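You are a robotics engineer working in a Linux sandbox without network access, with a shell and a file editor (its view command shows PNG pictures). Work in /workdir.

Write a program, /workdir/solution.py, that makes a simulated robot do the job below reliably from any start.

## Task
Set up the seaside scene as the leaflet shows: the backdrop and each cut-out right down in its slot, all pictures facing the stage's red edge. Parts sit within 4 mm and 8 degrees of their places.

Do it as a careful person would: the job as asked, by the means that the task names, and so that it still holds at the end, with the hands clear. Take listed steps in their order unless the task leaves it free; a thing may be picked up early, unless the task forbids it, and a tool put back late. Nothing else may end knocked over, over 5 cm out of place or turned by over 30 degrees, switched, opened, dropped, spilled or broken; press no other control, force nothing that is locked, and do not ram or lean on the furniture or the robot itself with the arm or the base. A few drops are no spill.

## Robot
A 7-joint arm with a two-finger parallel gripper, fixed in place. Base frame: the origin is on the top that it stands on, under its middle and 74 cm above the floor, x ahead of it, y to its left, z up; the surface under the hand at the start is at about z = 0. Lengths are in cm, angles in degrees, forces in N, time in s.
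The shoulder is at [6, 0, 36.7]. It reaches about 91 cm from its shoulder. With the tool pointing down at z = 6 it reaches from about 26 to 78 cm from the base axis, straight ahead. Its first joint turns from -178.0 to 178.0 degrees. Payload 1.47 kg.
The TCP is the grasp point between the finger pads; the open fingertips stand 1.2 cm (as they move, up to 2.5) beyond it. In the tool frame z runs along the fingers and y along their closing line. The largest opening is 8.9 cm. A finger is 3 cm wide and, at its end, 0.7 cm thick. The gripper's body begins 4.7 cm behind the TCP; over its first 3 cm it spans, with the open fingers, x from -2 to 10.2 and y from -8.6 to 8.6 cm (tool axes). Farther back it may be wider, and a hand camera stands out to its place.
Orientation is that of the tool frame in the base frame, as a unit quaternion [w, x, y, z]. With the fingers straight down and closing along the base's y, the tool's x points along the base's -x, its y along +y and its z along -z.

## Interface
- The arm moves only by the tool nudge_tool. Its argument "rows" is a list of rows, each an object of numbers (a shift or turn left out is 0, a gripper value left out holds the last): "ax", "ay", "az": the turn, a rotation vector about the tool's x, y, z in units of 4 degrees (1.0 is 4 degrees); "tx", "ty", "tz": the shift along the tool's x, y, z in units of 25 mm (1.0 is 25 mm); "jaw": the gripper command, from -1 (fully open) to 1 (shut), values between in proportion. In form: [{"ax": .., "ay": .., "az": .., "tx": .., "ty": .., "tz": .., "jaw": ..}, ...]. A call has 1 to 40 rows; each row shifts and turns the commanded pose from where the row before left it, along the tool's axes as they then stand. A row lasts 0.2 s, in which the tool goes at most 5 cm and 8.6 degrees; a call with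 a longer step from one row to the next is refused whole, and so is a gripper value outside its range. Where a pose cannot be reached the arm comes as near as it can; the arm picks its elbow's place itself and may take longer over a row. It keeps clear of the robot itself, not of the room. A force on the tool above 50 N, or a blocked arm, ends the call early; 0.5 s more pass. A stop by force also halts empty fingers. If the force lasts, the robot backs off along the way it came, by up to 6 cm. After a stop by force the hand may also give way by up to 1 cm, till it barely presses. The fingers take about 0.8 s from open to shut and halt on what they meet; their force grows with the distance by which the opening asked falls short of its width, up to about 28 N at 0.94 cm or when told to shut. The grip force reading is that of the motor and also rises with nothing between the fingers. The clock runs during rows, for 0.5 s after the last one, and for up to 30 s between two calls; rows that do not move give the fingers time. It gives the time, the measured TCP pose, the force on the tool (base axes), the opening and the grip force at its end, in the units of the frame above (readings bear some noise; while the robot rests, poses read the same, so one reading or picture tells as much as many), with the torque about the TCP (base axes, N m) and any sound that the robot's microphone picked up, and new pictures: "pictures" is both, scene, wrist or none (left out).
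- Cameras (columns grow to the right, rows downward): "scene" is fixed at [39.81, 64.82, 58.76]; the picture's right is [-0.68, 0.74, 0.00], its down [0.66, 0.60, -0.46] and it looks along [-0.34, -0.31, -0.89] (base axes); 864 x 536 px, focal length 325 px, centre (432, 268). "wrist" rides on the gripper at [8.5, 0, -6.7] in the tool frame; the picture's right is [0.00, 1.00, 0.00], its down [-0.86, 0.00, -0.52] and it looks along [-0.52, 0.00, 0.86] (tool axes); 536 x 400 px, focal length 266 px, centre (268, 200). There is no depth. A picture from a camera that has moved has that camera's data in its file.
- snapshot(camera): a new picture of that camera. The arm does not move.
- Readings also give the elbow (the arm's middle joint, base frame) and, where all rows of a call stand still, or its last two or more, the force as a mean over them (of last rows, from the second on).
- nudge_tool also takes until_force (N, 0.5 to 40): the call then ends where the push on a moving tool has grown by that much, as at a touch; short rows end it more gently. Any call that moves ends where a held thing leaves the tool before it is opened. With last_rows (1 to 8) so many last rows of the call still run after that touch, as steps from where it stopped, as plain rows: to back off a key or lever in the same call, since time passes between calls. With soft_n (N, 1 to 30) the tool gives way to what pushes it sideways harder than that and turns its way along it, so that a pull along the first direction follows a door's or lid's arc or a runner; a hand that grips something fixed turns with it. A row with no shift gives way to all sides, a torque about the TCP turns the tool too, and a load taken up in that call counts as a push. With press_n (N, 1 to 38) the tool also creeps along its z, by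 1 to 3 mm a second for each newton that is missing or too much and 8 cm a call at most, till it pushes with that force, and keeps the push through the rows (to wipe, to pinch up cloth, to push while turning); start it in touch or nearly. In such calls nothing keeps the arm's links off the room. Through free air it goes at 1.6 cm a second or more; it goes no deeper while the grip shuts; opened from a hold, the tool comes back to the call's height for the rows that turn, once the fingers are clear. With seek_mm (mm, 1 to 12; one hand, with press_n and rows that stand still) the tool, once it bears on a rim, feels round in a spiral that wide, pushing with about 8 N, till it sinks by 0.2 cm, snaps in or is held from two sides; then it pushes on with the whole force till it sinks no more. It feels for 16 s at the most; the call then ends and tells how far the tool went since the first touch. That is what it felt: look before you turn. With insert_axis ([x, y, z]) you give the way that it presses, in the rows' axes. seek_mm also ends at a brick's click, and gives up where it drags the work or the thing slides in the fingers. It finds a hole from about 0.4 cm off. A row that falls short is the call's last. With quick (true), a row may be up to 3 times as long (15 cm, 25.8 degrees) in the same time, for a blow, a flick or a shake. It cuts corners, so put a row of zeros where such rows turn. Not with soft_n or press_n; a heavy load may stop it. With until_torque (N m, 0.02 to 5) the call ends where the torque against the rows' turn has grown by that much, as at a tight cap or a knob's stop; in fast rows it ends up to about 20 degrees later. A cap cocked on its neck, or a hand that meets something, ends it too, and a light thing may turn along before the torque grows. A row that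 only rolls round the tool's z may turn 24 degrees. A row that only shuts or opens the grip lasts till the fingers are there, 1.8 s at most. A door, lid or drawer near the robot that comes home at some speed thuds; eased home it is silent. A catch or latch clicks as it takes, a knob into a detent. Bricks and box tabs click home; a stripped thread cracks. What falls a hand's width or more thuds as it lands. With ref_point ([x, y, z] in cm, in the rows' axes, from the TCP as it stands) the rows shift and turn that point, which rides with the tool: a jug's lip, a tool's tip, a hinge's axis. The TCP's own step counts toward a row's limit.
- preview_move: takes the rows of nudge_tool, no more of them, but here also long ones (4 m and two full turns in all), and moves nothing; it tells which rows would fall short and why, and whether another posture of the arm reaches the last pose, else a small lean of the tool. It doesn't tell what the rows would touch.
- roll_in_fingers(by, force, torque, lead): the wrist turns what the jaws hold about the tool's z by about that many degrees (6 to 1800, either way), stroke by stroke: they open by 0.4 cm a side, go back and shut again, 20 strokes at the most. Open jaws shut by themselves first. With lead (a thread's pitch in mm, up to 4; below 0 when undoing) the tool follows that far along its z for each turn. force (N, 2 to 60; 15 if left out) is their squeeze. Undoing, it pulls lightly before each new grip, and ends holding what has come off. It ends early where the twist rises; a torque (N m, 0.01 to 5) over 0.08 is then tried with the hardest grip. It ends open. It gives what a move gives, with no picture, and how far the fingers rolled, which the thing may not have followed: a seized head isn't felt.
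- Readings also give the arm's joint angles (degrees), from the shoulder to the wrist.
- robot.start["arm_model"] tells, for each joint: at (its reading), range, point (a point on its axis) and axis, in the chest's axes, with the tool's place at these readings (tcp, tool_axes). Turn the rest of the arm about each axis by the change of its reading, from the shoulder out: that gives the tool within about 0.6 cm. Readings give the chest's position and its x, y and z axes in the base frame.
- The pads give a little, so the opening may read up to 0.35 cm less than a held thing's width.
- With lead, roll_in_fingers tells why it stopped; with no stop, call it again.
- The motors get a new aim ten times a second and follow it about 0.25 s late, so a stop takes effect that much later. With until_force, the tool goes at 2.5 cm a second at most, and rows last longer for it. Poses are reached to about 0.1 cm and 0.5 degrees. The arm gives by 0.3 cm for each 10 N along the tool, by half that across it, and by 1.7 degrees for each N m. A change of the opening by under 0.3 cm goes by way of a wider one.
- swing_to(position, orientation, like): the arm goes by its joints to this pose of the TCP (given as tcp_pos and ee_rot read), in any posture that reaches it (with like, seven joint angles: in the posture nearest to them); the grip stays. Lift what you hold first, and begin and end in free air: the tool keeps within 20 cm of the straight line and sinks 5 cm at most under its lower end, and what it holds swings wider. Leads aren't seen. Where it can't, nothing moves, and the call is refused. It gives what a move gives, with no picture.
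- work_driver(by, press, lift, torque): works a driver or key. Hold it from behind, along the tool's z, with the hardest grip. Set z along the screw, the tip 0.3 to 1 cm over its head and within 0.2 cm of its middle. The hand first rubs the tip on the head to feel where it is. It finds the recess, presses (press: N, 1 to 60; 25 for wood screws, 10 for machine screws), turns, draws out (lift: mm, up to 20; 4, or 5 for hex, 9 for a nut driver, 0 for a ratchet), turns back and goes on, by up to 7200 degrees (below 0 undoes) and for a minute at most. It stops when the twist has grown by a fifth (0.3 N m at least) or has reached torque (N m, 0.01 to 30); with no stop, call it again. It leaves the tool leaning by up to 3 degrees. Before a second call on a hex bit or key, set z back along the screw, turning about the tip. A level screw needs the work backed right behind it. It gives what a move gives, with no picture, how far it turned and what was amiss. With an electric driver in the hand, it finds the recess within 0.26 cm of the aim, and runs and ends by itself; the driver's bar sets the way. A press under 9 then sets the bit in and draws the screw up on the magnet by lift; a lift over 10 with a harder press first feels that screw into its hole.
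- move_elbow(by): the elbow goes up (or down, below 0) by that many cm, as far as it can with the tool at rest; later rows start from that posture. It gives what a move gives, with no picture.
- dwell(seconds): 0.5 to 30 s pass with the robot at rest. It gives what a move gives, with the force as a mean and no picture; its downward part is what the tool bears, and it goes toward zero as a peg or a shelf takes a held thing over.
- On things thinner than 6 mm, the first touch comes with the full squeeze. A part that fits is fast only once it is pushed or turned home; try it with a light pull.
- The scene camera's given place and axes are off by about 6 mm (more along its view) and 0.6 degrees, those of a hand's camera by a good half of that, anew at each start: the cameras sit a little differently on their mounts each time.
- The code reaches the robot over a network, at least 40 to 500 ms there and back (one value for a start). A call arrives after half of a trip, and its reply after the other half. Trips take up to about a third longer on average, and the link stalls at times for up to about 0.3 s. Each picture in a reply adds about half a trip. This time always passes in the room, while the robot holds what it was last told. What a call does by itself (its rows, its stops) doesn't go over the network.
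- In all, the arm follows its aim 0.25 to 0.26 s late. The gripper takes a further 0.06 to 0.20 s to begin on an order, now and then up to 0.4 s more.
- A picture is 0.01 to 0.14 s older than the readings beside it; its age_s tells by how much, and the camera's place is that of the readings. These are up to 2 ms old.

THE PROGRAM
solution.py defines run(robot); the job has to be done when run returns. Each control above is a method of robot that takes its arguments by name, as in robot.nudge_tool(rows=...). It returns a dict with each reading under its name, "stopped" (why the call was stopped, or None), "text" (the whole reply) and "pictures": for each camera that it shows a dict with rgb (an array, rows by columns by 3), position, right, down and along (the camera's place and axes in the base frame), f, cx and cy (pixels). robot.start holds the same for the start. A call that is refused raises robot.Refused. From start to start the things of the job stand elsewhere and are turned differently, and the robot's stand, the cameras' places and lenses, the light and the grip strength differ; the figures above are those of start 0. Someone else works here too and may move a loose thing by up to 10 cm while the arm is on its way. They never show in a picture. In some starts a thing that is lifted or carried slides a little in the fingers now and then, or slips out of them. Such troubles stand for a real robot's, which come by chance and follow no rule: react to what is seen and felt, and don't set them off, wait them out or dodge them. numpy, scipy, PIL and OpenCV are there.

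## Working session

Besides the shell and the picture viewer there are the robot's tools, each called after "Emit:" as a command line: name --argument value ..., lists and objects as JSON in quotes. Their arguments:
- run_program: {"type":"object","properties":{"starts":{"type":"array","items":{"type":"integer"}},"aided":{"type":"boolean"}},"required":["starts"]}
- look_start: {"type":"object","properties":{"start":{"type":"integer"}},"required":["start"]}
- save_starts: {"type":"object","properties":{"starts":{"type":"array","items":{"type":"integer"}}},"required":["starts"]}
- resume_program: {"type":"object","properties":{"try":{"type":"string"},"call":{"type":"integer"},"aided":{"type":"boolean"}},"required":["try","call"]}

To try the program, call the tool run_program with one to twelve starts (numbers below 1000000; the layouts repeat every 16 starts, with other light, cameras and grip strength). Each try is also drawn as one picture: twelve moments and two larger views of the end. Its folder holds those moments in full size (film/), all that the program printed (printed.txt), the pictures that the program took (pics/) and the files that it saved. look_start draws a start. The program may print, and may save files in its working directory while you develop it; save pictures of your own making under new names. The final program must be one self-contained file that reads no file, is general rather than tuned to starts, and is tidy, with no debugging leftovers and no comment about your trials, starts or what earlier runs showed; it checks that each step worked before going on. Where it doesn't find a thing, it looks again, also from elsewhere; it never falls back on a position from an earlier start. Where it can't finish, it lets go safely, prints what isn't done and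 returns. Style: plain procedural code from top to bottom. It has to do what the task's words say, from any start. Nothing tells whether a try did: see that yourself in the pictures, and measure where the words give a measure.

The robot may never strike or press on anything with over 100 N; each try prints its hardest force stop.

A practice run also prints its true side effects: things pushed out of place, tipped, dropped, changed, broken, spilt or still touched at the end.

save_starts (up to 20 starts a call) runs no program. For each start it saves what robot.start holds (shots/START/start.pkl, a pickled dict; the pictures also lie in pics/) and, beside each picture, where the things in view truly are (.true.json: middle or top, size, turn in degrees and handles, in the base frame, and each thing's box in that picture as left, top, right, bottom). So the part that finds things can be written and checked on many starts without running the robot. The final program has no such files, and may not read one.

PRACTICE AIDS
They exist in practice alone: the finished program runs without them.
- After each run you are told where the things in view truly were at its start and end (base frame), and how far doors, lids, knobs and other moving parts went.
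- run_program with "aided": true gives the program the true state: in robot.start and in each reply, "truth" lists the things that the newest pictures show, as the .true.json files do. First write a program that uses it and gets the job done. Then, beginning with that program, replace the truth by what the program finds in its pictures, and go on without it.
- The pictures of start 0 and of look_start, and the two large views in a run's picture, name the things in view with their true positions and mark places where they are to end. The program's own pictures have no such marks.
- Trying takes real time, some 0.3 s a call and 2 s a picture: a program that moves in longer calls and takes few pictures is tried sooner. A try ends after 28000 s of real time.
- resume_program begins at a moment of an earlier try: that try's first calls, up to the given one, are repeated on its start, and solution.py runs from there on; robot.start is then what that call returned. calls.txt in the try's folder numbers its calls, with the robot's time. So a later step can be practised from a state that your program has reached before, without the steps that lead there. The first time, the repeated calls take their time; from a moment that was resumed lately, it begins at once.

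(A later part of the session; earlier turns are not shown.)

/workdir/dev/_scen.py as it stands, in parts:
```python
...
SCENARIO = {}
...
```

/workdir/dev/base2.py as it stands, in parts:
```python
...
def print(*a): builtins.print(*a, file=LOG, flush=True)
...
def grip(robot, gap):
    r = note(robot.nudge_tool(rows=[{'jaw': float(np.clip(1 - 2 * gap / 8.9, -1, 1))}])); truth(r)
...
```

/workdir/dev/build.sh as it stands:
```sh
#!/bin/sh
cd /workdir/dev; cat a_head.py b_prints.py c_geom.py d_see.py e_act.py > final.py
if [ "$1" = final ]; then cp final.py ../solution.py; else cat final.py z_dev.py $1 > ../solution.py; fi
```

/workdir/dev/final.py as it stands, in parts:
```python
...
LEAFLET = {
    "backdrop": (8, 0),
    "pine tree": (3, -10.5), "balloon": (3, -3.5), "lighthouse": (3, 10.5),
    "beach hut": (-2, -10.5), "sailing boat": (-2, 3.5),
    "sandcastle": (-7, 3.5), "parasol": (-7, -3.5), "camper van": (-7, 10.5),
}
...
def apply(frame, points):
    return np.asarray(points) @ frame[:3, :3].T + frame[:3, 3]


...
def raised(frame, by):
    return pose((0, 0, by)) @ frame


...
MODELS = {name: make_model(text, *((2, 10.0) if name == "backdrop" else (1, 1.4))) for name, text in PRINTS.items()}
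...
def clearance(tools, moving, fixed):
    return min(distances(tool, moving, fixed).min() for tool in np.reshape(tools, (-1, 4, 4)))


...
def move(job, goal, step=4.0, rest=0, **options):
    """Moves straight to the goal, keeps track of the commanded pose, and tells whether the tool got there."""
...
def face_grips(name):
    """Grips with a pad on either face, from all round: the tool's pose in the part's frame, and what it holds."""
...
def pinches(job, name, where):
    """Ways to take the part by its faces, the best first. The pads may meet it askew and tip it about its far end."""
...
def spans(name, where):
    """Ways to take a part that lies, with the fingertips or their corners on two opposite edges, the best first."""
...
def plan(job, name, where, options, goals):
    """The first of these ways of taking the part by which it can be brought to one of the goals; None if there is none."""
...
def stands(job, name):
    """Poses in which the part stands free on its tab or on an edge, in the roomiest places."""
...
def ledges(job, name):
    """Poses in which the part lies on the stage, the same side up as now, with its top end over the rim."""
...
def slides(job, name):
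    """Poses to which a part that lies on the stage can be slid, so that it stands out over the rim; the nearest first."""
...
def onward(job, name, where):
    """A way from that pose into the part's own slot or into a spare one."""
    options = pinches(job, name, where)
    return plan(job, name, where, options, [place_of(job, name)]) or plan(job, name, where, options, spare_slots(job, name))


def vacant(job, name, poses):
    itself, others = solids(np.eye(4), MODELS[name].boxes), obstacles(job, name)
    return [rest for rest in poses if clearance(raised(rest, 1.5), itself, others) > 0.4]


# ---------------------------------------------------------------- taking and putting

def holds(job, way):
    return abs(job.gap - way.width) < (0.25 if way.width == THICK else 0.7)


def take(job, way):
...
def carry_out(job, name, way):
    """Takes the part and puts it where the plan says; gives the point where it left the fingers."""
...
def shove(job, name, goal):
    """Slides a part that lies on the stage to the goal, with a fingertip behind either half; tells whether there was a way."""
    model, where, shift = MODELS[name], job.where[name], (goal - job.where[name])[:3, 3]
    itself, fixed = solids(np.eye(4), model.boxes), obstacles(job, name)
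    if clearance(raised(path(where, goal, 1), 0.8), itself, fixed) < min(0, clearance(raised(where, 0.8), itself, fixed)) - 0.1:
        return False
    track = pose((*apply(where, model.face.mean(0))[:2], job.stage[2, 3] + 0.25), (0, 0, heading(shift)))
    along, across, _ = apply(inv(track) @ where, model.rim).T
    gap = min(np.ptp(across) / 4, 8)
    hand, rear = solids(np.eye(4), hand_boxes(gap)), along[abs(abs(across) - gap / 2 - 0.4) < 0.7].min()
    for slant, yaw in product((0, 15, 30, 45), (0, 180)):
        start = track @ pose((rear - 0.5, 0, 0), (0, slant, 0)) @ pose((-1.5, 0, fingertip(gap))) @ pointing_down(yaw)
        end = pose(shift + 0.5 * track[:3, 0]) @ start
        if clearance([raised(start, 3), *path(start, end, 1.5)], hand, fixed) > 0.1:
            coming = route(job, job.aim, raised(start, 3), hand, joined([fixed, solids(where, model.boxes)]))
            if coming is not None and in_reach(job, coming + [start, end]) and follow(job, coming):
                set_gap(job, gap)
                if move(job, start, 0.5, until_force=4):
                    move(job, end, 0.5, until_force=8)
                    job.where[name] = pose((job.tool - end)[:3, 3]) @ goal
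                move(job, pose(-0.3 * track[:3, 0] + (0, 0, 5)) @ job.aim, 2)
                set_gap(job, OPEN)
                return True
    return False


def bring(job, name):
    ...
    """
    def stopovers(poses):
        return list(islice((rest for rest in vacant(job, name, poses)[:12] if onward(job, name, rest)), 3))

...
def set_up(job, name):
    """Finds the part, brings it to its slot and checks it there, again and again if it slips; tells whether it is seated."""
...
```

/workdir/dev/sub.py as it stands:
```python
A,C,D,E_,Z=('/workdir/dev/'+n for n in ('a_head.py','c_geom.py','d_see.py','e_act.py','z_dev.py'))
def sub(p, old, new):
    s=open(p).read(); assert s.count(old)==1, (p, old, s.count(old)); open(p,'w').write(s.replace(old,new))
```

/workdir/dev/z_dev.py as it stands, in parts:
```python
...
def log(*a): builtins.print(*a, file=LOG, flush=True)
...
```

```bash
cd /workdir; cat dev/z_dev.py; cat dev/scen.sh; cat dev/_scen.py; cat dev/brief.sh dev/rec.sh dev/sub.py dev/mc.py dev/off.py
```

```text
# ======== development tracing (not part of the final program)
import builtins, time, traceback
LOG = open('log.txt', 'w')
np.set_printoptions(precision=2, suppress=True, linewidth=200)
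TRUTH = {}
def log(*a): builtins.print(*a, file=LOG, flush=True)
def fmt(m): return f"{m[:3, 3]} r{np.round(turn_of(m), 1)}"
def tru(name):
    t = next((t for n, t in TRUTH.items() if name in n), None)
    return '' if t is None else f"| true {t['centre']} yaw {t['yaw']} tilt {t['tilt']} foot {t['foot_top_z'][0]}"
def mid(name, m): return apply(m, (0, 0, (MODELS[name].height - TAB) / 2))
def wrap(fname, show):
    f = globals()[fname]
    def g(*a, **k):
        t = time.time(); r = f(*a, **k)
        s = show(r, *a, **k)
        if s is not None: log(f"[{CALLS[0]} t{a[0].reply['clock']:.0f} {time.time() - t:.0f}s] {fname} {s}")
        return r
    globals()[fname] = g
CALLS = [0]; LIMIT = [2500]
class Counting:
    def __init__(self, robot): self._r = robot; self.start = robot.start; self.Refused = robot.Refused
    def __getattr__(self, n):
        f = getattr(self._r, n)
        def g(**k):
            r = f(**k); CALLS[0] += 1
            for t in r.get('truth', []): TRUTH[t['name']] = t
            if n == 'preview_move' and not r['text'].startswith('every'): log('      preview', r['text'][:130])
            if r.get('clock', 0) > LIMIT[0]: raise TimeoutError
            return r
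        return g
wrap('move', lambda r, job, goal, *a, **k: None if r else f"STOP {job.tool[:3, 3]} want {goal[:3, 3]} F {job.reply['contact_force']} gap {job.gap} {(job.reply['stopped'] or '')[:70]}")
wrap('look', lambda r, job, target, b, e, d, *a: f"{target} b{b:.0f} e{e} d{d} {'tcp ' + str(job.tool[:3, 3]) if r else 'NONE'}")
wrap('fit_stage', lambda r, job, views, guess, calibrate=False: f"{r} {fmt(job.stage)} {fmt(job.mount) if calibrate else ''} {tru('stage')[:30]}")
wrap('best_pose', lambda r, job, model, poses, views, *a: None if model is not STAGE and np.size(poses) > 1000 and np.size(poses) < 1e6 and r[1] < 0.17 else f"{next((n for n in MODELS if MODELS[n] is model), 'stage')} {fmt(r[0])} {r[1]:.3f}")
wrap('locate', lambda r, job, name, *a: f"{name} {r} {mid(name, job.where[name])} {fmt(inv(job.stage) @ job.where[name])} {tru(name)}")
wrap('search', lambda r, job, name, around, before: f"{name} {r} around {around} {tru(name)}")
wrap('plan', lambda r, job, name, where, options, goals: f"{name} {len(options)} opts {len(goals)} goals " + ('NONE' if r is None else f"grip {inv(r.held)[:3, 3]} kind {np.array(r.kind)} w {r.width:.1f} tilt {tilt(r.take):.0f} depth {r.depth} goal {fmt(inv(job.stage) @ r.goal)} carry {[np.round(w[:3, 3], 1).tolist() for w in r.carrying]}"))
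wrap('take', lambda r, job, way: f"{r} gap {job.gap} {tru(NOW[0])}")
wrap('lower', lambda r, job, way, part, *a: f"{fmt(r)} gap {job.gap} F {job.reply['contact_force']}")
wrap('feel_tab', lambda r, job, model, way, slot: f"FELT tab {apply(job.tool @ way.held, (0, 0, -TAB))} mid {mid(NOW[0], job.tool @ way.held)} r{turn_of(job.tool @ way.held)} {tru(NOW[0])}")
wrap('push_in', lambda r, job, way, slot: f"depth {r:.2f} of {way.depth} gap {job.gap}")
wrap('wiggle', lambda r, job: f"F {job.reply['contact_force']}")
wrap('insert', lambda r, job, name, way, upright: f"{name} {r}")
wrap('shove', lambda r, job, name, goal: f"{name} {r} {fmt(inv(job.stage) @ goal)}")
wrap('bring', lambda r, job, name: f"{name} {r}")
wrap('swing', lambda r, job, goal: f"{r} {job.reply['joint angles']}" if not r else None)
wrap('let_go', lambda r, job, width: f"{width:.1f}")
wrap('survey', lambda r, job: f"{r is not None}")
wrap('is_seated', lambda r, job, name: f"{name} {r} {tru(name)}")
NOW = ['']
import pickle, os
_newest_view = newest_view
def state(job): return {k: v for k, v in vars(job).items() if k not in ('robot', 'reply', 'random')}
def newest_view(job):
    v = _newest_view(job); v.id = CALLS[0]
    pickle.dump(dict(png=cv2.imencode('.png', job.reply['pictures']['wrist']['rgb'][..., ::-1])[1], camera=v.camera, lens=v.lens, truth=dict(TRUTH), seen=[t['name'] for t in job.reply.get('truth', [])], job=state(job), now=NOW[0]), open(f'view_{v.id:04d}.pkl', 'wb'))
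    return v
MOVES = open('moves.txt', 'w')
_move = move
def move(job, goal, *a, **k):
    before = job.aim; r = _move(job, goal, *a, **k)
    builtins.print(CALLS[0], job.reply['clock'], int(r), *before.ravel(), *goal.ravel(), *job.tool.ravel(), file=MOVES, flush=True)
    return r
_bring = bring
def bring(job, name):
    pickle.dump(dict(job=state(job), name=name), open(f'plan_{CALLS[0]:04d}.pkl', 'wb'))
    return _bring(job, name)
_set_up = set_up
def set_up(job, name):
    NOW[0] = name; log('=====', name); r = _set_up(job, name); log('RESULT', name, r); return r
_run = run
def run(robot):
    try: _run(Counting(robot))
    except TimeoutError: log('TIME LIMIT')
    except Exception: log(traceback.format_exc()); raise
#!/bin/sh
cd /workdir; (cat dev/exp_drop3.py; echo "SCENARIO = $1"; echo "$2") > dev/_scen.py; dev/build.sh _scen.py

# ======== practice: drop parts on their way
DROPPED = set()
RNG = [None]
_follow = follow
_carry_out = carry_out
CARRY = [None]
def carry_out(job, name, way):
    CARRY[0] = way
    return _carry_out(job, name, way)
def follow(job, ways, step=4.0):
    name = NOW[0]
    if CARRY[0] and ways is CARRY[0].carrying and name not in DROPPED and SCENARIO.get(name):
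        DROPPED.add(name); kind, share = SCENARIO[name]
        if RNG[0] is None: RNG[0] = np.random.default_rng(int(abs(job.mount[:3, 3]).sum() * 1e6))
        poses = [job.aim] + list(ways)
        if isinstance(share, tuple):
            goal = job.stage @ pose((share[0], share[1], TAB + 3), (0, 0, share[2])) @ inv(CARRY[0].held)
            load = joined([solids(np.eye(4), hand_boxes(THICK)), solids(CARRY[0].held, MODELS[name].boxes)])
            poses = [job.aim] + route(job, job.aim, goal, load, obstacles(job, name), 0.8); share = 0.999
        lens = [norm((a - b)[:3, 3]) for a, b in zip(poses, poses[1:])]
        at = (share or RNG[0].uniform(0.05, 1)) * sum(lens); i = 0
        while at > lens[i]: at -= lens[i]; i += 1
        if kind == 'move':
            _follow(job, poses[1:i + 1], step)
            line = path(job.aim, between(poses[i], poses[i + 1], min(1, (at + 9) / lens[i])), 2.5)
            rows = rows_along(line) + [{}]
            rows[max(0, min(len(rows) - 2, int(at / 2.5) - 1))]['jaw'] = 1 - 2 * 1.0 / 8.9
            note(job, job.robot.nudge_tool(rows=rows)); job.aim = job.tool
            point = job.tool
        else:
            _follow(job, poses[1:i + 1] + [between(poses[i], poses[i + 1], at / lens[i])], step)
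            part = job.aim @ CARRY[0].held
            if kind != 'still':
                lean = {'down': -14, 'up': 14}[kind]
                move(job, pose((-2.0 * (kind == 'up'), 0, 0)) @ turned(part, (0, 0, 0), (0, lean, 0)) @ inv(CARRY[0].held), 1)
                move(job, raised(job.aim, -6), 0.5, until_force=3); job.aim = job.tool
            point = job.tool
            set_gap(job, 1.1)
        move(job, raised(job.aim, 7), 2); set_gap(job, 0); move(job, raised(job.aim, 1))
        log('DROP', name, kind, 'at', apply(inv(job.stage), point[:3, 3]), 'gap', job.gap)
        return False
    return _follow(job, ways, step)
_set_up2 = set_up
TRIED = set()
def set_up(job, name):
    if name not in SCENARIO or name in TRIED: return False
    TRIED.add(name); LIMIT[0] = job.reply['clock'] + 420
    try: return _set_up2(job, name)
    except TimeoutError:
        LIMIT[0] = 1e9; log('TIME LIMIT', name); job.aim = job.tool; set_gap(job, OPEN); move(job, raised(job.aim, 10))
SCENARIO = {}

_run2 = run
def run(robot):
    k = int(round(abs(robot.start['tcp_pos'][0]) * 100 + abs(robot.start['tcp_pos'][1]) * 100)); r = np.random.default_rng(k)
    SCENARIO['backdrop'] = [('down', (5.8, r.uniform(-3, 3), r.uniform(-8, 8))), ('up', (r.uniform(-5, 1), r.uniform(-3, 3), r.uniform(-8, 8)))][k % 2]
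    log(SCENARIO); _run2(robot)

#!/bin/sh
# brief.sh run_dir [width] : compact view of a log
grep -v -e preview -e ' look ' -e best_pose -e 'fit_stage True' -e '=====' -e ' lower ' -e STOP -e survey -e let_go -e 'bring ' -e 'take True' -e wiggle -e feel_tab -e 'insert .* True' $1/log.txt | sed -e 's/ carry .*//' -e 's/  */ /g' -e 's/[0-9]* opts //' -e 's/ yaw / y/; s/ tilt / t/g; s/ foot / f/' -e 's/-0\. /0 /g; s/0\. /0 /g; s/ r\[ *0 0 -*0\.\]//' | cut -c1-${2:-200}
#!/bin/sh
# rec.sh run_dir [width]: actions of a recovery
grep -v -e preview -e ' look ' -e best_pose -e 'fit_stage' -e '=====' -e ' lower ' -e survey -e let_go -e wiggle -e 'goals NONE' $1/log.txt | awk '/ plan /{p=$0; next} /take |shove /{if(p) print p; p=""} {print}' | sed -e 's/ carry .*//' -e 's/  */ /g' -e 's/[0-9]* opts //' -e 's/ yaw / y/; s/ tilt / t/g; s/ foot / f/' -e 's/-0\. /0 /g; s/0\. /0 /g; s/ r\[ *0 0 -*0\.\]//' -e 's/stopped in row.*/stop/' -e 's/ backdrop / /' -e 's/^\[\([0-9]*\) t[0-9]* [0-9]*s\]/\1/' | cut -c1-${2:-170}
A,C,D,E_,Z=('/workdir/dev/'+n for n in ('a_head.py','c_geom.py','d_see.py','e_act.py','z_dev.py'))
def sub(p, old, new):
    s=open(p).read(); assert s.count(old)==1, (p, old, s.count(old)); open(p,'w').write(s.replace(old,new))
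from off import *
F.in_reach=lambda job,ways: True
F.move=lambda *a,**k: True
F.follow=lambda *a,**k: True
STEPS=[]
def co(job,name,way):
    job.where[name]=way.goal
    STEPS.append(('span' if way.width>THICK else 'pinch')+str(np.int32(way.kind).tolist())+('>slot' if way.depth else '>rest'))
    return np.zeros(3)
F.carry_out=co
_drag=F.drag
def dr(job,name,goal):
    r=_drag(job,name,goal)
    if r: STEPS.append('drag')
    return r
F.drag=dr
def floor(job,p):
    x,y=p[:,0],p[:,1]
    z=np.where((abs(x)<10)&(abs(y)<15),0,np.where((x>-11)&(x<18)&(abs(y)<36),BOARD,TABLE))
    for n,(rx,ry) in RACKS.items(): z=np.where((abs(x-rx)<1.1)&(abs(y-ry)<MODELS[n].tab+2.4),RACK,z)
    return z
def sample(rng,name,kind):
    model=MODELS[name]
    for _ in range(200):
        job=fake(name); job.aim=pose((30,43,38))@pointing_down(0)
        a,b=np.array(RACKS[name],float),np.array(LEAFLET[name],float); p=a+rng.uniform()*(b-a); p[0]+=rng.normal()*0.5
        st=stands(job,name)[::4]; rolls=[heading(s[2,[2,1]]) for s in st]
        roll=0 if kind in('tab','flat0') else rng.choice([r for r in rolls if 40<abs(r)<120])
        w=pose(turn=(0,0,rng.normal()*8))@pose(turn=(roll,0,0))
        w=pose((0,0,-apply(w,model.rim)[:,2].min()))@w
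        if kind.startswith('flat'): w=pose(turn=(0,0,rng.normal()*15))@pose(turn=(0,rng.choice([-90,90]),0))@w
        w=pose((*p,0))@w
        pts=apply(w,np.vstack([model.rim,model.face]))
        fl=floor(job,pts); c=apply(w,model.face.mean(0))
        low=pts[:,2]<pts[:,2].min()+0.1
        w=raised(w,(fl-pts[:,2]).max()+(0.3 if kind.startswith('flat') else 0))
        if kind.startswith('flat') and floor(job,c[None])[0]<fl.max(): continue
        w=job.stage@w
        others=joined([solids(job.where[n],MODELS[n].boxes) for n in job.where if n!=name])
        if clearance(w,solids(np.eye(4),model.boxes),others)>0:
            job.where[name]=w; return job
    return None
if __name__=='__main__':
    rng=np.random.default_rng(int(sys.argv[1]))
    for name in LEAFLET:
        for kind in sys.argv[2:]:
            if name=='backdrop' and kind in('edge','flat1'): continue
            job=sample(rng,name,kind)
            if job is None: continue
            w0=inv(job.stage)@job.where[name]; STEPS.clear(); t=time.time(); ok=False
            for i in range(5):
                if bring(job,name) is None: break
                if np.allclose(job.where[name],place_of(job,name)): ok=True; break
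            print('OK ' if ok else 'NO ',name[:8],kind,apply(w0,MODELS[name].middle).round(1),'up',w0[2,:3].round(1),f'{time.time()-t:.0f}s',' '.join(STEPS).replace(', ',','),flush=True)
import sys, pickle, glob, time
sys.path.insert(0,'/workdir/dev')
import final as F
from final import *
np.set_printoptions(precision=2, suppress=True, linewidth=200)
RACKS={'backdrop':(15,18),'lighthouse':(5.5,-29),'sailing boat':(5.5,-21.5),'sandcastle':(-4.5,-29),'beach hut':(-4.5,-21.5),'balloon':(3.5,21.5),'pine tree':(3.5,29),'camper van':(-5.5,21.5),'parasol':(-5.5,29)}
def fake(upto, stage=(24,43,3.3)):
    job=SimpleNamespace(random=np.random.default_rng(0), mount=np.eye(4), tint=np.ones(3,np.float32), calibrated=True, stage=pose(stage), site=pose(stage), where={}, racks={}, seated=set())
    job.aim=job.tool=pose((stage[0]-3,stage[1],24))@pointing_down(-60)
    done=True
    for n in LEAFLET:
        job.racks[n]=job.stage@pose((*RACKS[n],RACK))
        if n==upto: done=False
        job.where[n]=place_of(job,n) if done else job.racks[n]
        if done: job.seated.add(n)
    return job
def fmt(m): return f"{m[:3, 3]} r{np.round(turn_of(m), 1)}"
def load(f):
    d=pickle.load(open(f,'rb')); job=SimpleNamespace(**d['job'], random=np.random.default_rng(0))
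    job.site=getattr(job,'site',job.stage)
    if 'png' in d:
        d['view']=SimpleNamespace(rgb=np.float32(cv2.imdecode(d['png'],1)[...,::-1]), camera=d['camera'], lens=d['lens'], blurred={}, depth=np.full((400,536),200,np.float32), changed=None)
    return job, d
```

```bash
cd /workdir; ls runs | tail -20; for s in 5 10 11 3 7; do echo "--- $s"; sh dev/rec.sh runs/025_start$s 190 | grep -e plan -e shove -e locate -e DROP | head -12; done
```

```text
019_start5
020_start5
021_start2
022_start35
022_start37
023_start2
023_start3
023_start4
023_start5
024_start4
024_start5
024_start6
024_start7
024_start8
024_start9
025_start10
025_start11
025_start3
025_start5
025_start7
--- 5
32 locate True [44.2 56.02 8.48] [14.98 18.15 -0.6 ] | true [44.0, 56.0, 8.5] y-90.0 t0 f1.3
37 plan 1 goals grip [ 0 0 11.8] kind [ 0 -90 0] w 0.6 t0 depth 1.4 goal [ 8. 0 -0.]
DROP down at [ 2.89 2.26 12.77] gap 0.0
66 locate False [44.2 56.02 8.48] [15. 18.09 -0.6 ] r[ 0 0 -0.1] | true [26.9, 40.2, 3.6] y-90.0 t90 f3.3
85 locate True [26.69 40.23 3.58] [3.42 2.2 0.3 ] r[ -0.2 -90 -0.2] | true [26.9, 40.2, 3.6] y-90.0 t90 f3.3
94 plan 1 goals grip [ 0 0 11.8] kind [ 0 -90 37] w 0.6 t53 depth 1.4 goal [ 8. 0 0.]
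103 shove True [3.42 4.64 0.3 ] r[ -0.2 -90 -0.2]
113 locate True [27. 41.53 3.58] [3.72 3.52 0.3 ] r[ -0.3 -90 -0.3] | true [26.9, 41.6, 3.6] y-91.0 t90 f3.3
118 plan 1 goals grip [0 13.5 14.06] kind [-12 -90 37] w 0.6 t53 depth 1.4 goal [8. 0 0.]
--- 10
32 locate True [39.18 60.96 8.54] [14.94 18.1 -0.6 ] | true [39.0, 61.0, 8.5] y-90.0 t0 f1.3
37 plan 1 goals grip [ 0 0 11.8] kind [ 0 -90 0] w 0.6 t0 depth 1.4 goal [8. 0 0.]
DROP down at [ 2.92 -2.3 12.85] gap 0.0
66 locate False [39.18 60.96 8.54] [14.96 18.13 -0.6 ] | true [22.1, 41.3, 3.6] y-97.0 t90 f3.3
84 locate True [22.14 41.27 3.64] [ 3.85 -2.35 0.3 ] r[ -5.1 -89.9 -5.1] | true [22.1, 41.3, 3.6] y-97.0 t90 f3.3
123 plan 1 goals grip [ 0 0 13.55] kind [ 0 -90 31] w 0.6 t59 depth 1.4 goal [8. 0 0.]
132 shove True [ 1.23 -2.33 0.3 ] r[ -5.1 -89.9 -5.1]
138 locate True [20.71 41.34 3.64] [ 2.42 -2.14 0.3 ] r[ -4. -89.9 -4. ] | true [20.6, 41.4, 3.6] y-95.0 t90 f3.3
143 plan 1 goals grip [ 0 -10.8 13.55] kind [ 0 -90 37] w 0.6 t53 depth 1.4 goal [8. 0 0.]
--- 11
32 locate True [39.04 61.11 8.3 ] [15.11 18.06 -0.87] r[ 0.2 -0.1 0 ] | true [39.0, 61.0, 8.5] y-90.0 t0 f1.3
37 plan 1 goals grip [ 0 0 11.8] kind [ 0 -90 0] w 0.6 t0 depth 1.4 goal [8. 0 0.]
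DROP up at [-2.83 -2.57 12.55] gap 0.0
68 locate False [39.04 61.11 8.3 ] [15.07 18.04 -0.87] r[ 0.2 -0.1 0 ] | true [26.2, 40.4, 3.6] y-91.0 t90 f3.3
86 locate True [26.23 40.4 3.67] [-3.56 -2.57 0.3 ] r[ 0.9 90 -0.9] | true [26.2, 40.4, 3.6] y-91.0 t90 f3.3
99 shove False [-3.72 4.7 0.3 ] r[ 0.9 90 -0.9]
108 shove True [-11.6 -2.36 0.3 ] r[ 0.9 90 -0.9]
114 locate True [18.33 40.37 3.67] [-11.63 -2.53 0.3 ] r[-0.1 90 0.1] | true [18.3, 40.3, 3.6] y-90.0 t90 f3.3
164 plan 1 goals grip [ 0 -13.77 14.1 ] kind [ 75 -90 -37] w 0.6 t53 depth 1.4 goal [8. 0 0.]
176 shove True [-3.42 -4.68 0.3 ] r[ 0.1 90 -0.1]
182 locate True [25.06 38.25 3.67] [-4.53 -3.51 0.3 ] r[ 10.5 89.6 -10.5] | true [25.1, 38.2, 3.6] y-103.0 t90 f3.3
193 plan 1 goals grip [ 0 -13.42 14.23] kind [ 60 -90 -37] w 0.6 t53 depth 1.4 goal [8. 0 0.]
--- 3
35 locate True [38.99 45.98 8.47] [15. 18.01 -0.6 ] | true [39.0, 46.0, 8.5] y-90.0 t0 f1.3
40 plan 1 goals grip [ 0 0 11.8] kind [ 0 -90 0] w 0.6 t0 depth 1.4 goal [8. 0 0.]
DROP down at [ 2.91 3.09 13.73] gap 0.0
69 locate False [38.99 45.98 8.47] [14.99 18.01 -0.6 ] | true [22.2, 31.5, 3.6] y-96.0 t90 f3.3
87 locate True [22.16 31.43 3.57] [3.84 2.84 0.3 ] r[ -4.5 -89.9 -4.5] | true [22.2, 31.5, 3.6] y-96.0 t90 f3.3
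97 plan 4 goals grip [0 13.37 14.24] kind [-60 90 -37] w 0.6 t53 depth 1.4 goal [8. 0 0.] r[ 0 0 180.]
191 locate False [32.87 28.43 10.08] [8.25 0.03 1.03] r[-2.2 -2.7 1.5] | true [32.8, 25.4, 10.0] y89.0 t4 f1.9
210 locate True [32.63 25.29 9.37] [ 7.62 -3.35 0.33] r[ 3.2 7.4 179.7] | true [32.8, 25.4, 10.0] y89.0 t4 f1.9
215 plan 1 goals grip [0 0 11.8] kind [ 0 90 0] w 0.6 t5 depth 1.4 goal [8. 0 0.]
--- 7
32 locate True [44.15 56.01 8.19] [15.17 18.05 -0.97] r[ 0.1 0.3 0 ] | true [44.0, 56.0, 8.5] y-90.0 t0 f1.3
37 plan 1 goals grip [ 0 0 11.8] kind [ 0 -90 0] w 0.6 t0 depth 1.4 goal [8. 0 0.]
DROP up at [ 0.89 0.79 12.45] gap 0.01
68 locate False [44.15 56.01 8.19] [15.22 18.01 -0.97] r[ 0.1 0.3 -0.1] | true [35.0, 39.4, 3.6] y-83.0 t90 f3.3
87 locate True [34.96 39.41 3.65] [0.26 0.74 0.3 ] r[-5.4 89.9 5.4] | true [35.0, 39.4, 3.6] y-83.0 t90 f3.3
100 plan 1 goals grip [ 0 -14.29 12.17] kind [ 75 -90 -37] w 0.6 t53 depth 1.4 goal [8. 0 0.]
109 shove True [0.28 3.25 0.3 ] r[-5.4 89.9 5.4]
123 locate True [35.14 41.73 3.65] [0.43 3.24 0.3 ] r[-3.8 89.9 3.8] | true [35.2, 41.8, 3.6] y-85.0 t90 f3.3
130 plan 4 goals grip [ 0 -14.05 11.56] kind [90 90 37] w 0.6 t53 depth 1.4 goal [14.96 18. -0.6 ]
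196 locate True [43.95 55.95 8.33] [15.24 17.89 -0.82] r[-0.7 -2.1 -0.8] | true [44.0, 56.2, 8.5] y-90.0 t0 f1.3
201 plan 1 goals grip [ 0 0 11.8] kind [ 0 -90 0] w 0.6 t2 depth 1.4 goal [8. 0 0.]
```

```bash
cd /workdir; cat > /tmp/a.py <<'E'
from off import *
for run,lo,hi in [('025_start10',124,133),('025_start5',95,104),('025_start7',101,110),('025_start11',100,109),('025_start11',168,177)]:
    print(run)
    for l in open(f'/workdir/runs/{run}/moves.txt'):
        v=np.array(l.split(),float)
        if lo<=v[0]<=hi:
            g=v[19:35].reshape(4,4); t=v[35:51].reshape(4,4)
            if t[2,3]<9: print(int(v[0]),int(v[2]),g[:3,3],t[:3,3],'z',t[:3,2],'x',t[:3,0])
E
dev/py /tmp/a.py
```

```text
025_start10
127 1 [31.9  41.16  8.41] [31.94 41.4   8.19] z [ 0.  0. -1.] x [ 1.   -0.01 -0.  ]
129 1 [31.9  41.16  5.41] [31.89 40.96  5.62] z [ 0.  0. -1.] x [ 1.   -0.01 -0.  ]
130 1 [28.79 41.18  5.41] [28.89 41.11  5.7 ] z [ 0.    0.01 -1.  ] x [ 1.   -0.01  0.  ]
025_start5
100 1 [25.89 24.72  5.96] [25.82 24.76  5.9 ] z [ 0. -0. -1.] x [-0.01 -1.    0.  ]
101 0 [25.91 27.63  5.96] [25.78 26.27  5.95] z [ 0. -0. -1.] x [-0.01 -1.   -0.  ]
025_start7
106 1 [35.68 23.51  5.96] [35.65 23.53  5.99] z [ 0.  0. -1.] x [ 0. -1. -0.]
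107 1 [35.68 26.54  5.96] [35.67 26.57  5.95] z [ 0. -0. -1.] x [ 0.01 -1.    0.  ]
025_start11
103 1 [35.52 40.27  8.52] [35.56 40.26  8.6 ] z [ 0.  0. -1.] x [ 1.   -0.01  0.  ]
105 1 [35.52 40.27  5.52] [35.63 40.33  5.48] z [-0.  0. -1.] x [ 1.  0. -0.]
106 1 [27.15 40.28  5.52] [27.06 40.28  5.35] z [ 0. -0. -1.] x [1. 0. 0.]
025_start11
171 1 [ 8.08 42.93  8.38] [ 8.22 43.02  8.26] z [-0. -0. -1.] x [-0.97  0.23  0.  ]
173 1 [ 8.08 42.93  5.38] [ 8.18 42.83  5.35] z [-0. -0. -1.] x [-0.97  0.23  0.  ]
174 1 [16.56 40.86  5.38] [16.72 40.73  5.44] z [ 0.  0. -1.] x [-0.97  0.23 -0.  ]
```

```bash
cd /workdir; cp -r dev/old3 dev/old4 2>/dev/null; cp dev/[a-e]_*.py dev/old4/; cat > /tmp/a.py <<'E'
from sub import *
sub(E_, '''    """A way from that pose into the part's own slot or into a spare one."""
    options = pinches(job, name, where)
''', '''    """A way from that pose into the part's own slot or into a spare one; a wide part would sag in a grip far off its middle."""
    options = [way for way in pinches(job, name, where) if abs(way.grip.tool[1, 3]) < 7]
''')
sub(E_, '''    return [rest for rest in poses if clearance(raised(rest, 1.5), itself, others) > 0.4]
''', '''    return [rest for rest in poses if clearance(raised(rest, 1.5), itself, others) > 0.4]


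def detour(job, name, where, options, rests):
    """A way from that pose to one of these places of rest, from which a new grip leads on into a slot."""
    rests = vacant(job, name, rests)
    useful = (rest for rest in rests[:12] if onward(job, name, rest))
    return plan(job, name, where, options, rests) and plan(job, name, where, options, list(islice(useful, 3)))
''')
s=open(E_).read()
i=s.index('    def stopovers(poses):'); j=s.index('def set_up(job, name):')
s=s[:i]+'''    def by_standing(start):
        return detour(job, name, start, pinches(job, name, start), stands(job, name))

    where = job.where[name]
    way = onward(job, name, where)
    if not way and abs(where[2, 0]) > 0.3:
        way = detour(job, name, where, spans(name, where), ledges(job, name))
    goals = vacant(job, name, slides(job, name)) if not way and abs(where[2, 0]) > 0.9 else []
    if not any(onward(job, name, goal) and shove(job, name, goal) for goal in goals):
        way = way or by_standing(where)
        if way:
            return carry_out(job, name, way)
        if not any(by_standing(goal) and shove(job, name, goal) for goal in goals):
            return None
    return apply(job.where[name], MODELS[name].middle)


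'''+s[j:]
open(E_,'w').write(s)
sub(E_, '''                    move(job, end, 0.5, until_force=8)
''', '''                    job.aim = job.tool
                    move(job, start)
                    move(job, end, 2, until_force=8)
''')
E
dev/py /tmp/a.py; cat > /tmp/b.py <<'E'
from off import *
import final as F
print({n:(round(max(abs(g.tool[1,3]) for g in face_grips(n)),1)) for n in MODELS})
E
dev/build.sh final; dev/py /tmp/b.py
cat > /tmp/extra.py <<'E'
_run2 = run
def run(robot):
    k = int(round(abs(robot.start['tcp_pos'][0]) * 100 + abs(robot.start['tcp_pos'][1]) * 100)); r = np.random.default_rng(k)
    SCENARIO['backdrop'] = [('down', (5.8, r.uniform(-3, 3), r.uniform(-8, 8))), ('up', (r.uniform(-5, 1), r.uniform(-3, 3), r.uniform(-8, 8)))][k % 2]
    log(SCENARIO); _run2(robot)
E
sh dev/scen.sh "{}" "$(cat /tmp/extra.py)"
```

```text
{'backdrop': np.float64(15.3), 'lighthouse': np.float64(3.6), 'balloon': np.float64(4.4), 'pine tree': np.float64(4.1), 'sailing boat': np.float64(4.4), 'beach hut': np.float64(4.1), 'camper van': np.float64(4.6), 'sandcastle': np.float64(4.3), 'parasol': np.float64(4.1)}
```

Emit:
run_program --starts '[5,10,11]' --aided true

```text
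start 5: the program ran to its end; ended at 231 s after 149 calls; force stops 0; side effects: none; picture: runs/026_start5/film.png
truly, at the start (base frame, cm): seaside backdrop middle [44.0, 56.0, 8.5], turned -90.0 degrees; lighthouse cut-out middle [34.5, 9.0, 6.8], turned -90.0 degrees; balloon cut-out middle [32.5, 59.5, 6.7], turned -90.0 degrees; pine tree cut-out middle [32.5, 67.0, 6.4], turned -90.0 degrees; sailing boat cut-out middle [34.5, 16.6, 5.5], turned -90.0 degrees; beach hut cut-out middle [24.5, 16.5, 5.0], turned -90.0 degrees; camper van cut-out middle [23.5, 59.5, 4.1], turned -90.0 degrees; sandcastle cut-out middle [24.5, 9.0, 4.2], turned -90.0 degrees; parasol cut-out middle [23.5, 67.0, 4.7], turned -90.0 degrees; slotted stage middle [29.0, 38.0, 2.2], turned -90.0 degrees; cut-out board middle [32.5, 38.0, 2.1], turned -90.0 degrees; seaside scene leaflet middle [58.5, 2.3, 13.3], turned -90.0 degrees
truly, at the end (base frame, cm): seaside backdrop middle [37.0, 37.9, 9.1], turned -90.0 degrees; lighthouse cut-out middle [34.5, 9.0, 6.8], turned -90.0 degrees; balloon cut-out middle [32.5, 59.5, 6.7], turned -90.0 degrees; pine tree cut-out middle [32.5, 67.0, 6.4], turned -90.0 degrees; sailing boat cut-out middle [34.5, 16.6, 5.5], turned -90.0 degrees; beach hut cut-out middle [24.5, 16.5, 5.0], turned -90.0 degrees; camper van cut-out middle [23.5, 59.5, 4.1], turned -90.0 degrees; sandcastle cut-out middle [24.5, 9.0, 4.2], turned -90.0 degrees; parasol cut-out middle [23.5, 67.0, 4.7], turned -90.0 degrees; slotted stage middle [29.0, 38.0, 2.2], turned -90.0 degrees; cut-out board middle [32.5, 38.0, 2.1], turned -90.0 degrees
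Not done: pine tree, balloon, lighthouse, beach hut, sailing boat, sandcastle, parasol, camper van

start 10: the program ran to its end; ended at 282 s after 149 calls; force stops 0; side effects: none; picture: runs/026_start10/film.png
truly, at the start (base frame, cm): seaside backdrop middle [39.0, 61.0, 8.5], turned -90.0 degrees; lighthouse cut-out middle [29.5, 14.0, 6.8], turned -90.0 degrees; balloon cut-out middle [27.5, 64.5, 6.7], turned -90.0 degrees; pine tree cut-out middle [27.5, 72.0, 6.4], turned -90.0 degrees; sailing boat cut-out middle [29.5, 21.6, 5.5], turned -90.0 degrees; beach hut cut-out middle [19.5, 21.5, 5.0], turned -90.0 degrees; camper van cut-out middle [18.5, 64.5, 4.1], turned -90.0 degrees; sandcastle cut-out middle [19.5, 14.0, 4.2], turned -90.0 degrees; parasol cut-out middle [18.5, 72.0, 4.7], turned -90.0 degrees; slotted stage middle [24.0, 43.0, 2.2], turned -90.0 degrees; cut-out board middle [27.5, 43.0, 2.1], turned -90.0 degrees
truly, at the end (base frame, cm): seaside backdrop middle [32.2, 43.0, 9.1], turned -90.0 degrees; lighthouse cut-out middle [29.5, 14.0, 6.8], turned -90.0 degrees; balloon cut-out middle [27.5, 64.5, 6.7], turned -90.0 degrees; pine tree cut-out middle [27.5, 72.0, 6.4], turned -90.0 degrees; sailing boat cut-out middle [29.5, 21.6, 5.5], turned -90.0 degrees; beach hut cut-out middle [19.5, 21.5, 5.0], turned -90.0 degrees; camper van cut-out middle [18.5, 64.5, 4.1], turned -90.0 degrees; sandcastle cut-out middle [19.5, 14.0, 4.2], turned -90.0 degrees; parasol cut-out middle [18.5, 72.0, 4.7], turned -90.0 degrees; slotted stage middle [24.0, 43.0, 2.2], turned -90.0 degrees; cut-out board middle [27.5, 43.0, 2.1], turned -90.0 degrees
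Not done: pine tree, balloon, lighthouse, beach hut, sailing boat, sandcastle, parasol, camper van

start 11: the program ran to its end; ended at 348 s after 327 calls; force stops 0; side effects: none; picture: runs/026_start11/film.png
truly, at the start (base frame, cm): seaside backdrop middle [39.0, 61.0, 8.5], turned -90.0 degrees; lighthouse cut-out middle [29.5, 14.0, 6.8], turned -90.0 degrees; balloon cut-out middle [27.5, 64.5, 6.7], turned -90.0 degrees; pine tree cut-out middle [27.5, 72.0, 6.4], turned -90.0 degrees; sailing boat cut-out middle [29.5, 21.6, 5.5], turned -90.0 degrees; beach hut cut-out middle [19.5, 21.5, 5.0], turned -90.0 degrees; camper van cut-out middle [18.5, 64.5, 4.1], turned -90.0 degrees; sandcastle cut-out middle [19.5, 14.0, 4.2], turned -90.0 degrees; parasol cut-out middle [18.5, 72.0, 4.7], turned -90.0 degrees; seaside scene leaflet middle [54.0, 8.5, 13.3], turned -90.0 degrees; cut-out board middle [27.5, 43.0, 2.1], turned -90.0 degrees; slotted stage middle [24.0, 43.0, 2.2], turned -90.0 degrees
truly, at the end (base frame, cm): seaside backdrop middle [32.0, 43.1, 9.1], turned -90.0 degrees; lighthouse cut-out middle [29.5, 14.0, 6.8], turned -90.0 degrees; balloon cut-out middle [27.5, 64.5, 6.7], turned -90.0 degrees; pine tree cut-out middle [27.5, 72.0, 6.4], turned -90.0 degrees; sailing boat cut-out middle [29.5, 21.6, 5.5], turned -90.0 degrees; beach hut cut-out middle [19.5, 21.5, 5.0], turned -90.0 degrees; camper van cut-out middle [18.5, 64.5, 4.1], turned -90.0 degrees; parasol cut-out middle [18.5, 72.0, 4.7], turned -90.0 degrees; slotted stage middle [24.0, 43.0, 2.2], turned -90.0 degrees; cut-out board middle [27.5, 43.0, 2.1], turned -90.0 degrees
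Not done: pine tree, balloon, lighthouse, beach hut, sailing boat, sandcastle, parasol, camper van
```

```bash
cd /workdir; cat > /tmp/extra2.py <<'E'
_run2 = run
def run(robot):
    k = int(round(abs(robot.start['tcp_pos'][0]) * 100 + abs(robot.start['tcp_pos'][1]) * 100)) + SALT; r = np.random.default_rng(k)
    names = list(LEAFLET)[1:]; chosen = r.choice(8, 4, replace=False)
    SCENARIO['backdrop'] = None
    for i, n in enumerate(names): SCENARIO[n] = (('move', 'still')[int(r.random() < 0.25)], None) if i in chosen else None
    log(SCENARIO); _run2(robot)
SALT = 0
E
sh dev/scen.sh "{}" "$(cat /tmp/extra2.py)"
```

```text
(no output)
```

Emit:
run_program --starts '[3,4,7]' --aided true

```text
start 3: the program ran to its end; ended at 1146 s after 1087 calls; force stops 0; side effects: none; picture: runs/027_start3/film.png
truly, at the start (base frame, cm): seaside backdrop middle [39.0, 46.0, 8.5], turned -90.0 degrees; lighthouse cut-out middle [29.5, -1.0, 6.8], turned -90.0 degrees; balloon cut-out middle [27.5, 49.5, 6.7], turned -90.0 degrees; pine tree cut-out middle [27.5, 57.0, 6.4], turned -90.0 degrees; sailing boat cut-out middle [29.5, 6.6, 5.5], turned -90.0 degrees; beach hut cut-out middle [19.5, 6.5, 5.0], turned -90.0 degrees; camper van cut-out middle [18.5, 49.5, 4.1], turned -90.0 degrees; sandcastle cut-out middle [19.5, -1.0, 4.2], turned -90.0 degrees; parasol cut-out middle [18.5, 57.0, 4.7], turned -90.0 degrees; slotted stage middle [24.0, 28.0, 2.2], turned -90.0 degrees; cut-out board middle [27.5, 28.0, 2.1], turned -90.0 degrees
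truly, at the end (base frame, cm): seaside backdrop middle [32.0, 28.0, 9.1], turned -90.0 degrees; lighthouse cut-out middle [27.0, 38.4, 7.4], turned -90.0 degrees; balloon cut-out middle [27.0, 24.4, 7.3], turned -90.0 degrees; pine tree cut-out middle [27.0, 17.5, 7.0], turned -90.0 degrees; sailing boat cut-out middle [22.0, 31.5, 6.1], turned -90.0 degrees; beach hut cut-out middle [22.0, 17.4, 5.6], turned -90.0 degrees; camper van cut-out middle [17.0, 38.4, 4.7], turned -90.0 degrees; sandcastle cut-out middle [19.5, -1.0, 4.2], turned -90.0 degrees; parasol cut-out middle [17.0, 24.4, 5.3], turned -90.0 degrees; slotted stage middle [24.0, 27.9, 2.2], turned -90.0 degrees; cut-out board middle [27.5, 28.0, 2.1], turned -90.0 degrees
Not done: sandcastle

start 4: the program ran to its end; ended at 1275 s after 859 calls; force stops 0; side effects: none; picture: runs/027_start4/film.png
truly, at the start (base frame, cm): seaside backdrop middle [39.0, 61.0, 8.5], turned -90.0 degrees; lighthouse cut-out middle [29.5, 14.0, 6.8], turned -90.0 degrees; balloon cut-out middle [27.5, 64.5, 6.7], turned -90.0 degrees; pine tree cut-out middle [27.5, 72.0, 6.4], turned -90.0 degrees; sailing boat cut-out middle [29.5, 21.6, 5.5], turned -90.0 degrees; beach hut cut-out middle [19.5, 21.5, 5.0], turned -90.0 degrees; camper van cut-out middle [18.5, 64.5, 4.1], turned -90.0 degrees; sandcastle cut-out middle [19.5, 14.0, 4.2], turned -90.0 degrees; parasol cut-out middle [18.5, 72.0, 4.7], turned -90.0 degrees; seaside scene leaflet middle [54.5, 3.3, 13.3], turned -91.0 degrees; slotted stage middle [24.0, 43.0, 2.2], turned -90.0 degrees; cut-out board middle [27.5, 43.0, 2.1], turned -90.0 degrees
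truly, at the end (base frame, cm): seaside backdrop middle [32.0, 43.0, 9.1], turned -90.0 degrees; lighthouse cut-out middle [26.8, 57.0, 4.6], turned 88.0 degrees; balloon cut-out middle [27.0, 39.5, 7.3], turned -90.0 degrees; pine tree cut-out middle [27.0, 32.5, 7.0], turned -90.0 degrees; sailing boat cut-out middle [22.0, 46.6, 6.1], turned -90.0 degrees; beach hut cut-out middle [22.0, 32.5, 5.6], turned -90.0 degrees; camper van cut-out middle [17.0, 53.6, 4.7], turned -90.0 degrees; sandcastle cut-out middle [17.0, 46.5, 4.8], turned -90.0 degrees; parasol cut-out middle [17.0, 39.5, 5.3], turned -90.0 degrees; slotted stage middle [24.0, 43.0, 2.2], turned -90.0 degrees; cut-out board middle [27.5, 43.0, 2.1], turned -90.0 degrees
Not done: lighthouse

start 7: the program ran to its end; ended at 1189 s after 736 calls; force stops 0; side effects: none; picture: runs/027_start7/film.png
truly, at the start (base frame, cm): seaside backdrop middle [44.0, 56.0, 8.5], turned -90.0 degrees; lighthouse cut-out middle [34.5, 9.0, 6.8], turned -90.0 degrees; balloon cut-out middle [32.5, 59.5, 6.7], turned -90.0 degrees; pine tree cut-out middle [32.5, 67.0, 6.4], turned -90.0 degrees; sailing boat cut-out middle [34.5, 16.6, 5.5], turned -90.0 degrees; beach hut cut-out middle [24.5, 16.5, 5.0], turned -90.0 degrees; camper van cut-out middle [23.5, 59.5, 4.1], turned -90.0 degrees; sandcastle cut-out middle [24.5, 9.0, 4.2], turned -90.0 degrees; parasol cut-out middle [23.5, 67.0, 4.7], turned -90.0 degrees; slotted stage middle [29.0, 38.0, 2.2], turned -90.0 degrees; cut-out board middle [32.5, 38.0, 2.1], turned -90.0 degrees
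truly, at the end (base frame, cm): seaside backdrop middle [37.0, 38.0, 9.1], turned -90.0 degrees; lighthouse cut-out middle [32.0, 48.4, 7.4], turned -90.0 degrees; balloon cut-out middle [32.0, 34.5, 7.3], turned -90.0 degrees; pine tree cut-out middle [32.0, 27.5, 7.0], turned -90.0 degrees; sailing boat cut-out middle [27.0, 41.6, 6.1], turned -90.0 degrees; beach hut cut-out middle [27.0, 27.5, 5.6], turned -90.0 degrees; camper van cut-out middle [22.0, 48.5, 4.7], turned -90.0 degrees; sandcastle cut-out middle [22.0, 41.5, 4.8], turned -90.0 degrees; parasol cut-out middle [22.0, 34.5, 5.3], turned -90.0 degrees; slotted stage middle [29.0, 38.0, 2.2], turned -90.0 degrees; cut-out board middle [32.5, 38.0, 2.1], turned -90.0 degrees
The scene is set up.
```

```bash
cd /workdir; for s in 3 4 7; do echo "--- $s"; grep -e DROP -e RESULT -e 'search' -e 'TIME' runs/027_start$s/log.txt | sed -e 's/  */ /g' | cut -c1-170; done; echo; sed -n '/===== sandcastle/,/RESULT/p' runs/027_start3/log.txt | grep -v -e ' look ' -e best_pose | cut -c1-200 | head -30
```

```text
--- 3
RESULT backdrop True
RESULT pine tree True
DROP balloon move at [ 2.94 -0.84 12.85] gap 0.0
[163 t238 50s] search balloon True around [27.13 26.97 19.87] | true [21.3, 38.5, 3.6] yaw -85.0 tilt 90 foot 3.3
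RESULT balloon True
RESULT lighthouse True
DROP beach hut move at [ -2.04 -11.54 9.49] gap 0.02
[446 t568 66s] search beach hut True around [22.03 17.58 18.37] | true [20.0, 10.5, 3.3] yaw -133.0 tilt 86 foot 2.6
RESULT beach hut True
RESULT sailing boat True
RESULT sandcastle False
DROP parasol move at [-6.99 -3.62 8.2 ] gap 0.0
[998 t1035 89s] search parasol True around [16.93 24.33 17.95] | true [17.1, 29.8, 6.7] yaw -90.0 tilt 0 foot 3.3
RESULT parasol True
RESULT camper van True
--- 4
RESULT backdrop True
DROP pine tree move at [ 2.24 -10.55 13.11] gap 0.02
[143 t231 78s] search pine tree True around [26.18 32.42 19.8 ] | true [26.0, 40.9, 8.4] yaw -90.0 tilt 0 foot 3.3
RESULT pine tree True
RESULT balloon True
DROP lighthouse still at [ 2.52 10.54 13.02] gap 0.0
[284 t419 57s] search lighthouse True around [26.59 53.49 20.2 ] | true [29.1, 53.5, 8.0] yaw -90.0 tilt 25 foot 2.8
TIME LIMIT lighthouse
RESULT beach hut True
DROP sailing boat move at [0.2 3.42 9.78] gap 0.0
[606 t919 92s] search sailing boat True around [24.07 46.35 18.71] | true [24.1, 43.2, 7.5] yaw -90.0 tilt 0 foot 3.3
RESULT sailing boat True
DROP sandcastle move at [-6.42 -2.46 7.33] gap 0.0
[727 t1087 88s] search sandcastle True around [17.43 39.78 17.02] | true [18.5, 25.8, 4.5] yaw -91.0 tilt 7 foot 1.3
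RESULT sandcastle True
RESULT parasol True
RESULT camper van True
--- 7
RESULT backdrop True
RESULT pine tree True
DROP balloon move at [ 2.99 -3.48 12.85] gap 0.0
[169 t272 56s] search balloon True around [32.06 34.51 20.12] | true [26.5, 44.7, 3.6] yaw -91.0 tilt 90 foot 3.3
RESULT balloon True
RESULT lighthouse True
RESULT beach hut True
DROP sailing boat move at [-3.96 -1.91 9.77] gap 0.0
[397 t653 57s] search sailing boat True around [24.96 35.98 18.71] | true [24.9, 25.6, 7.5] yaw -91.0 tilt 0 foot 3.3
RESULT sailing boat True
DROP sandcastle move at [-6.14 -7.73 7.13] gap 0.0
[520 t822 47s] search sandcastle True around [22.87 30.22 17.44] | true [23.7, 17.8, 5.6] yaw -90.0 tilt 0 foot 2.7
RESULT sandcastle True
RESULT parasol True
DROP camper van move at [-6.9 11.14 6.81] gap 0.02
[647 t1042 72s] search camper van True around [22. 49.23 17.27] | true [18.5, 58.4, 1.4] yaw -92.0 tilt 90 foot 1.1
RESULT camper van True

===== sandcastle
      preview would fall short: row 13, 14, 15, 16, 18 (row 13: joint 2, 4 at its end (1 is at the shoulder); short by 2.1 cm and 21.0 degrees; 
      preview would fall short: row 18, 19 (row 18: joint 2, 4, 7 at its end (1 is at the shoulder); short by 1.0 cm and 0.0 degrees; another po
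      preview would fall short: row 14, 15, 16, 17, 18 (row 14: joint 2, 4 at its end (1 is at the shoulder); short by 0.3 cm and 4.0 degrees; n
      preview would fall short: row 7, 8, 9 (row 7: the arm would meet the robot's body; short by 3.1 cm and 0.0 degrees; another posture of the
      preview would fall short: row 17, 18, 19 (row 17: the arm would meet the robot's body; short by 4.0 cm and 0.0 degrees; no clear posture r
      preview would fall short: row 1, 2, 3, 4, 5, 6, 7, 8, 9, 10, 11, 12, 13, 14, 15, 16 (row 1: joint 2, 7 at its end (1 is at the shoulder); 
      preview would fall short: row 13, 14, 15, 16, 17, 18, 19 (row 13: the arm would meet the robot's body; short by 0.8 cm and 22.0 degrees; n
      preview would fall short: row 2, 3, 4, 5, 6, 7, 8, 9, 10, 11, 12, 13, 14, 15, 16 (row 2: joint 2, 7 at its end (1 is at the shoulder); sho
      preview would fall short: row 19, 20 (row 19: the arm would meet the robot's body; short by 6.5 cm and 0.0 degrees; no clear posture reach
      preview would fall short: row 3, 4, 5, 6, 7, 8, 9, 10, 11, 12, 13, 14, 15, 16, 17 (row 3: joint 2, 7 at its end (1 is at the shoulder); sh
      preview would fall short: row 17, 18, 19, 20 (row 17: the arm would meet the robot's body; short by 0.3 cm and 7.0 degrees; no clear postu
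      preview would fall short: row 2, 3, 4, 5, 6, 7, 8, 9, 10, 11, 12, 13, 14, 15 (row 2: joint 2, 7 at its end (1 is at the shoulder); short b
      preview would fall short: row 4, 5, 6, 7, 8, 9, 10, 11, 12, 13, 14, 15, 16, 17, 18, 19 (row 4: joint 2, 7 at its end (1 is at the shoulder
[747 t866 40s] locate sandcastle True [19.52 -1.07  4.28] [ -4.45 -28.95  -0.6 ] r[-0.   0.  -0.1] | true [19.5, -1.0, 4.2] yaw -90.0 tilt 0 foot 1.3
[750 t872 0s] fit_stage True [24.06 27.82  3.33] r[-0. -0. -0.]  | true [24.0, 27.9, 2.2] yaw -
[750 t872 6s] survey True
      preview would fall short: row 13, 14, 15, 16, 17 (row 13: joint 2, 4 at its end (1 is at the shoulder); short by 0.9 cm and 7.0 degrees; n
      preview would fall short: row 4, 5, 6, 7, 8 (row 4: joint 2, 4 at its end (1 is at the shoulder); short by 0.9 cm and 2.0 degrees; no clea
      preview would fall short: row 13, 14, 15, 16, 17 (row 13: joint 2, 4 at its end (1 is at the shoulder); short by 0.9 cm and 7.0 degrees; n
      preview would fall short: row 4, 5, 6, 7, 8 (row 4: joint 2, 4 at its end (1 is at the shoulder); short by 0.9 cm and 2.0 degrees; no clea
      preview would fall short: row 14, 15, 16, 17 (row 14: joint 2, 4 at its end (1 is at the shoulder); short by 6.8 cm and 0.0 degrees; no cl
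      preview would fall short: row 14, 15, 16, 17 (row 14: joint 2, 4 at its end (1 is at the shoulder); short by 7.0 cm and 0.0 degrees; no cl
      preview would fall short: row 5, 6, 7, 8 (row 5: joint 2, 4 at its end (1 is at the shoulder); short by 7.0 cm and 0.0 degrees; no clear p
      preview would fall short: row 5, 6, 7, 8 (row 5: joint 2, 4 at its end (1 is at the shoulder); short by 6.9 cm and 0.0 degrees; no clear p
      preview would fall short: row 14, 15, 16, 17 (row 14: joint 2, 4 at its end (1 is at the shoulder); short by 6.1 cm and 0.0 degrees; no cl
      preview would fall short: row 14, 15, 16, 17 (row 14: joint 2, 4 at its end (1 is at the shoulder); short by 7.1 cm and 0.0 degrees; no cl
      preview would fall short: row 5, 6, 7, 8 (row 5: joint 2, 4 at its end (1 is at the shoulder); short by 6.8 cm and 0.0 degrees; no clear p
      preview would fall short: row 5, 6, 7, 8 (row 5: joint 2, 4 at its end (1 is at the shoulder); short by 7.1 cm and 0.0 degrees; no clear p
      preview would fall short: row 12, 13, 14, 15, 16, 17 (row 12: joint 2, 4 at its end (1 is at the shoulder); short by 1.4 cm and 11.0 degre
```

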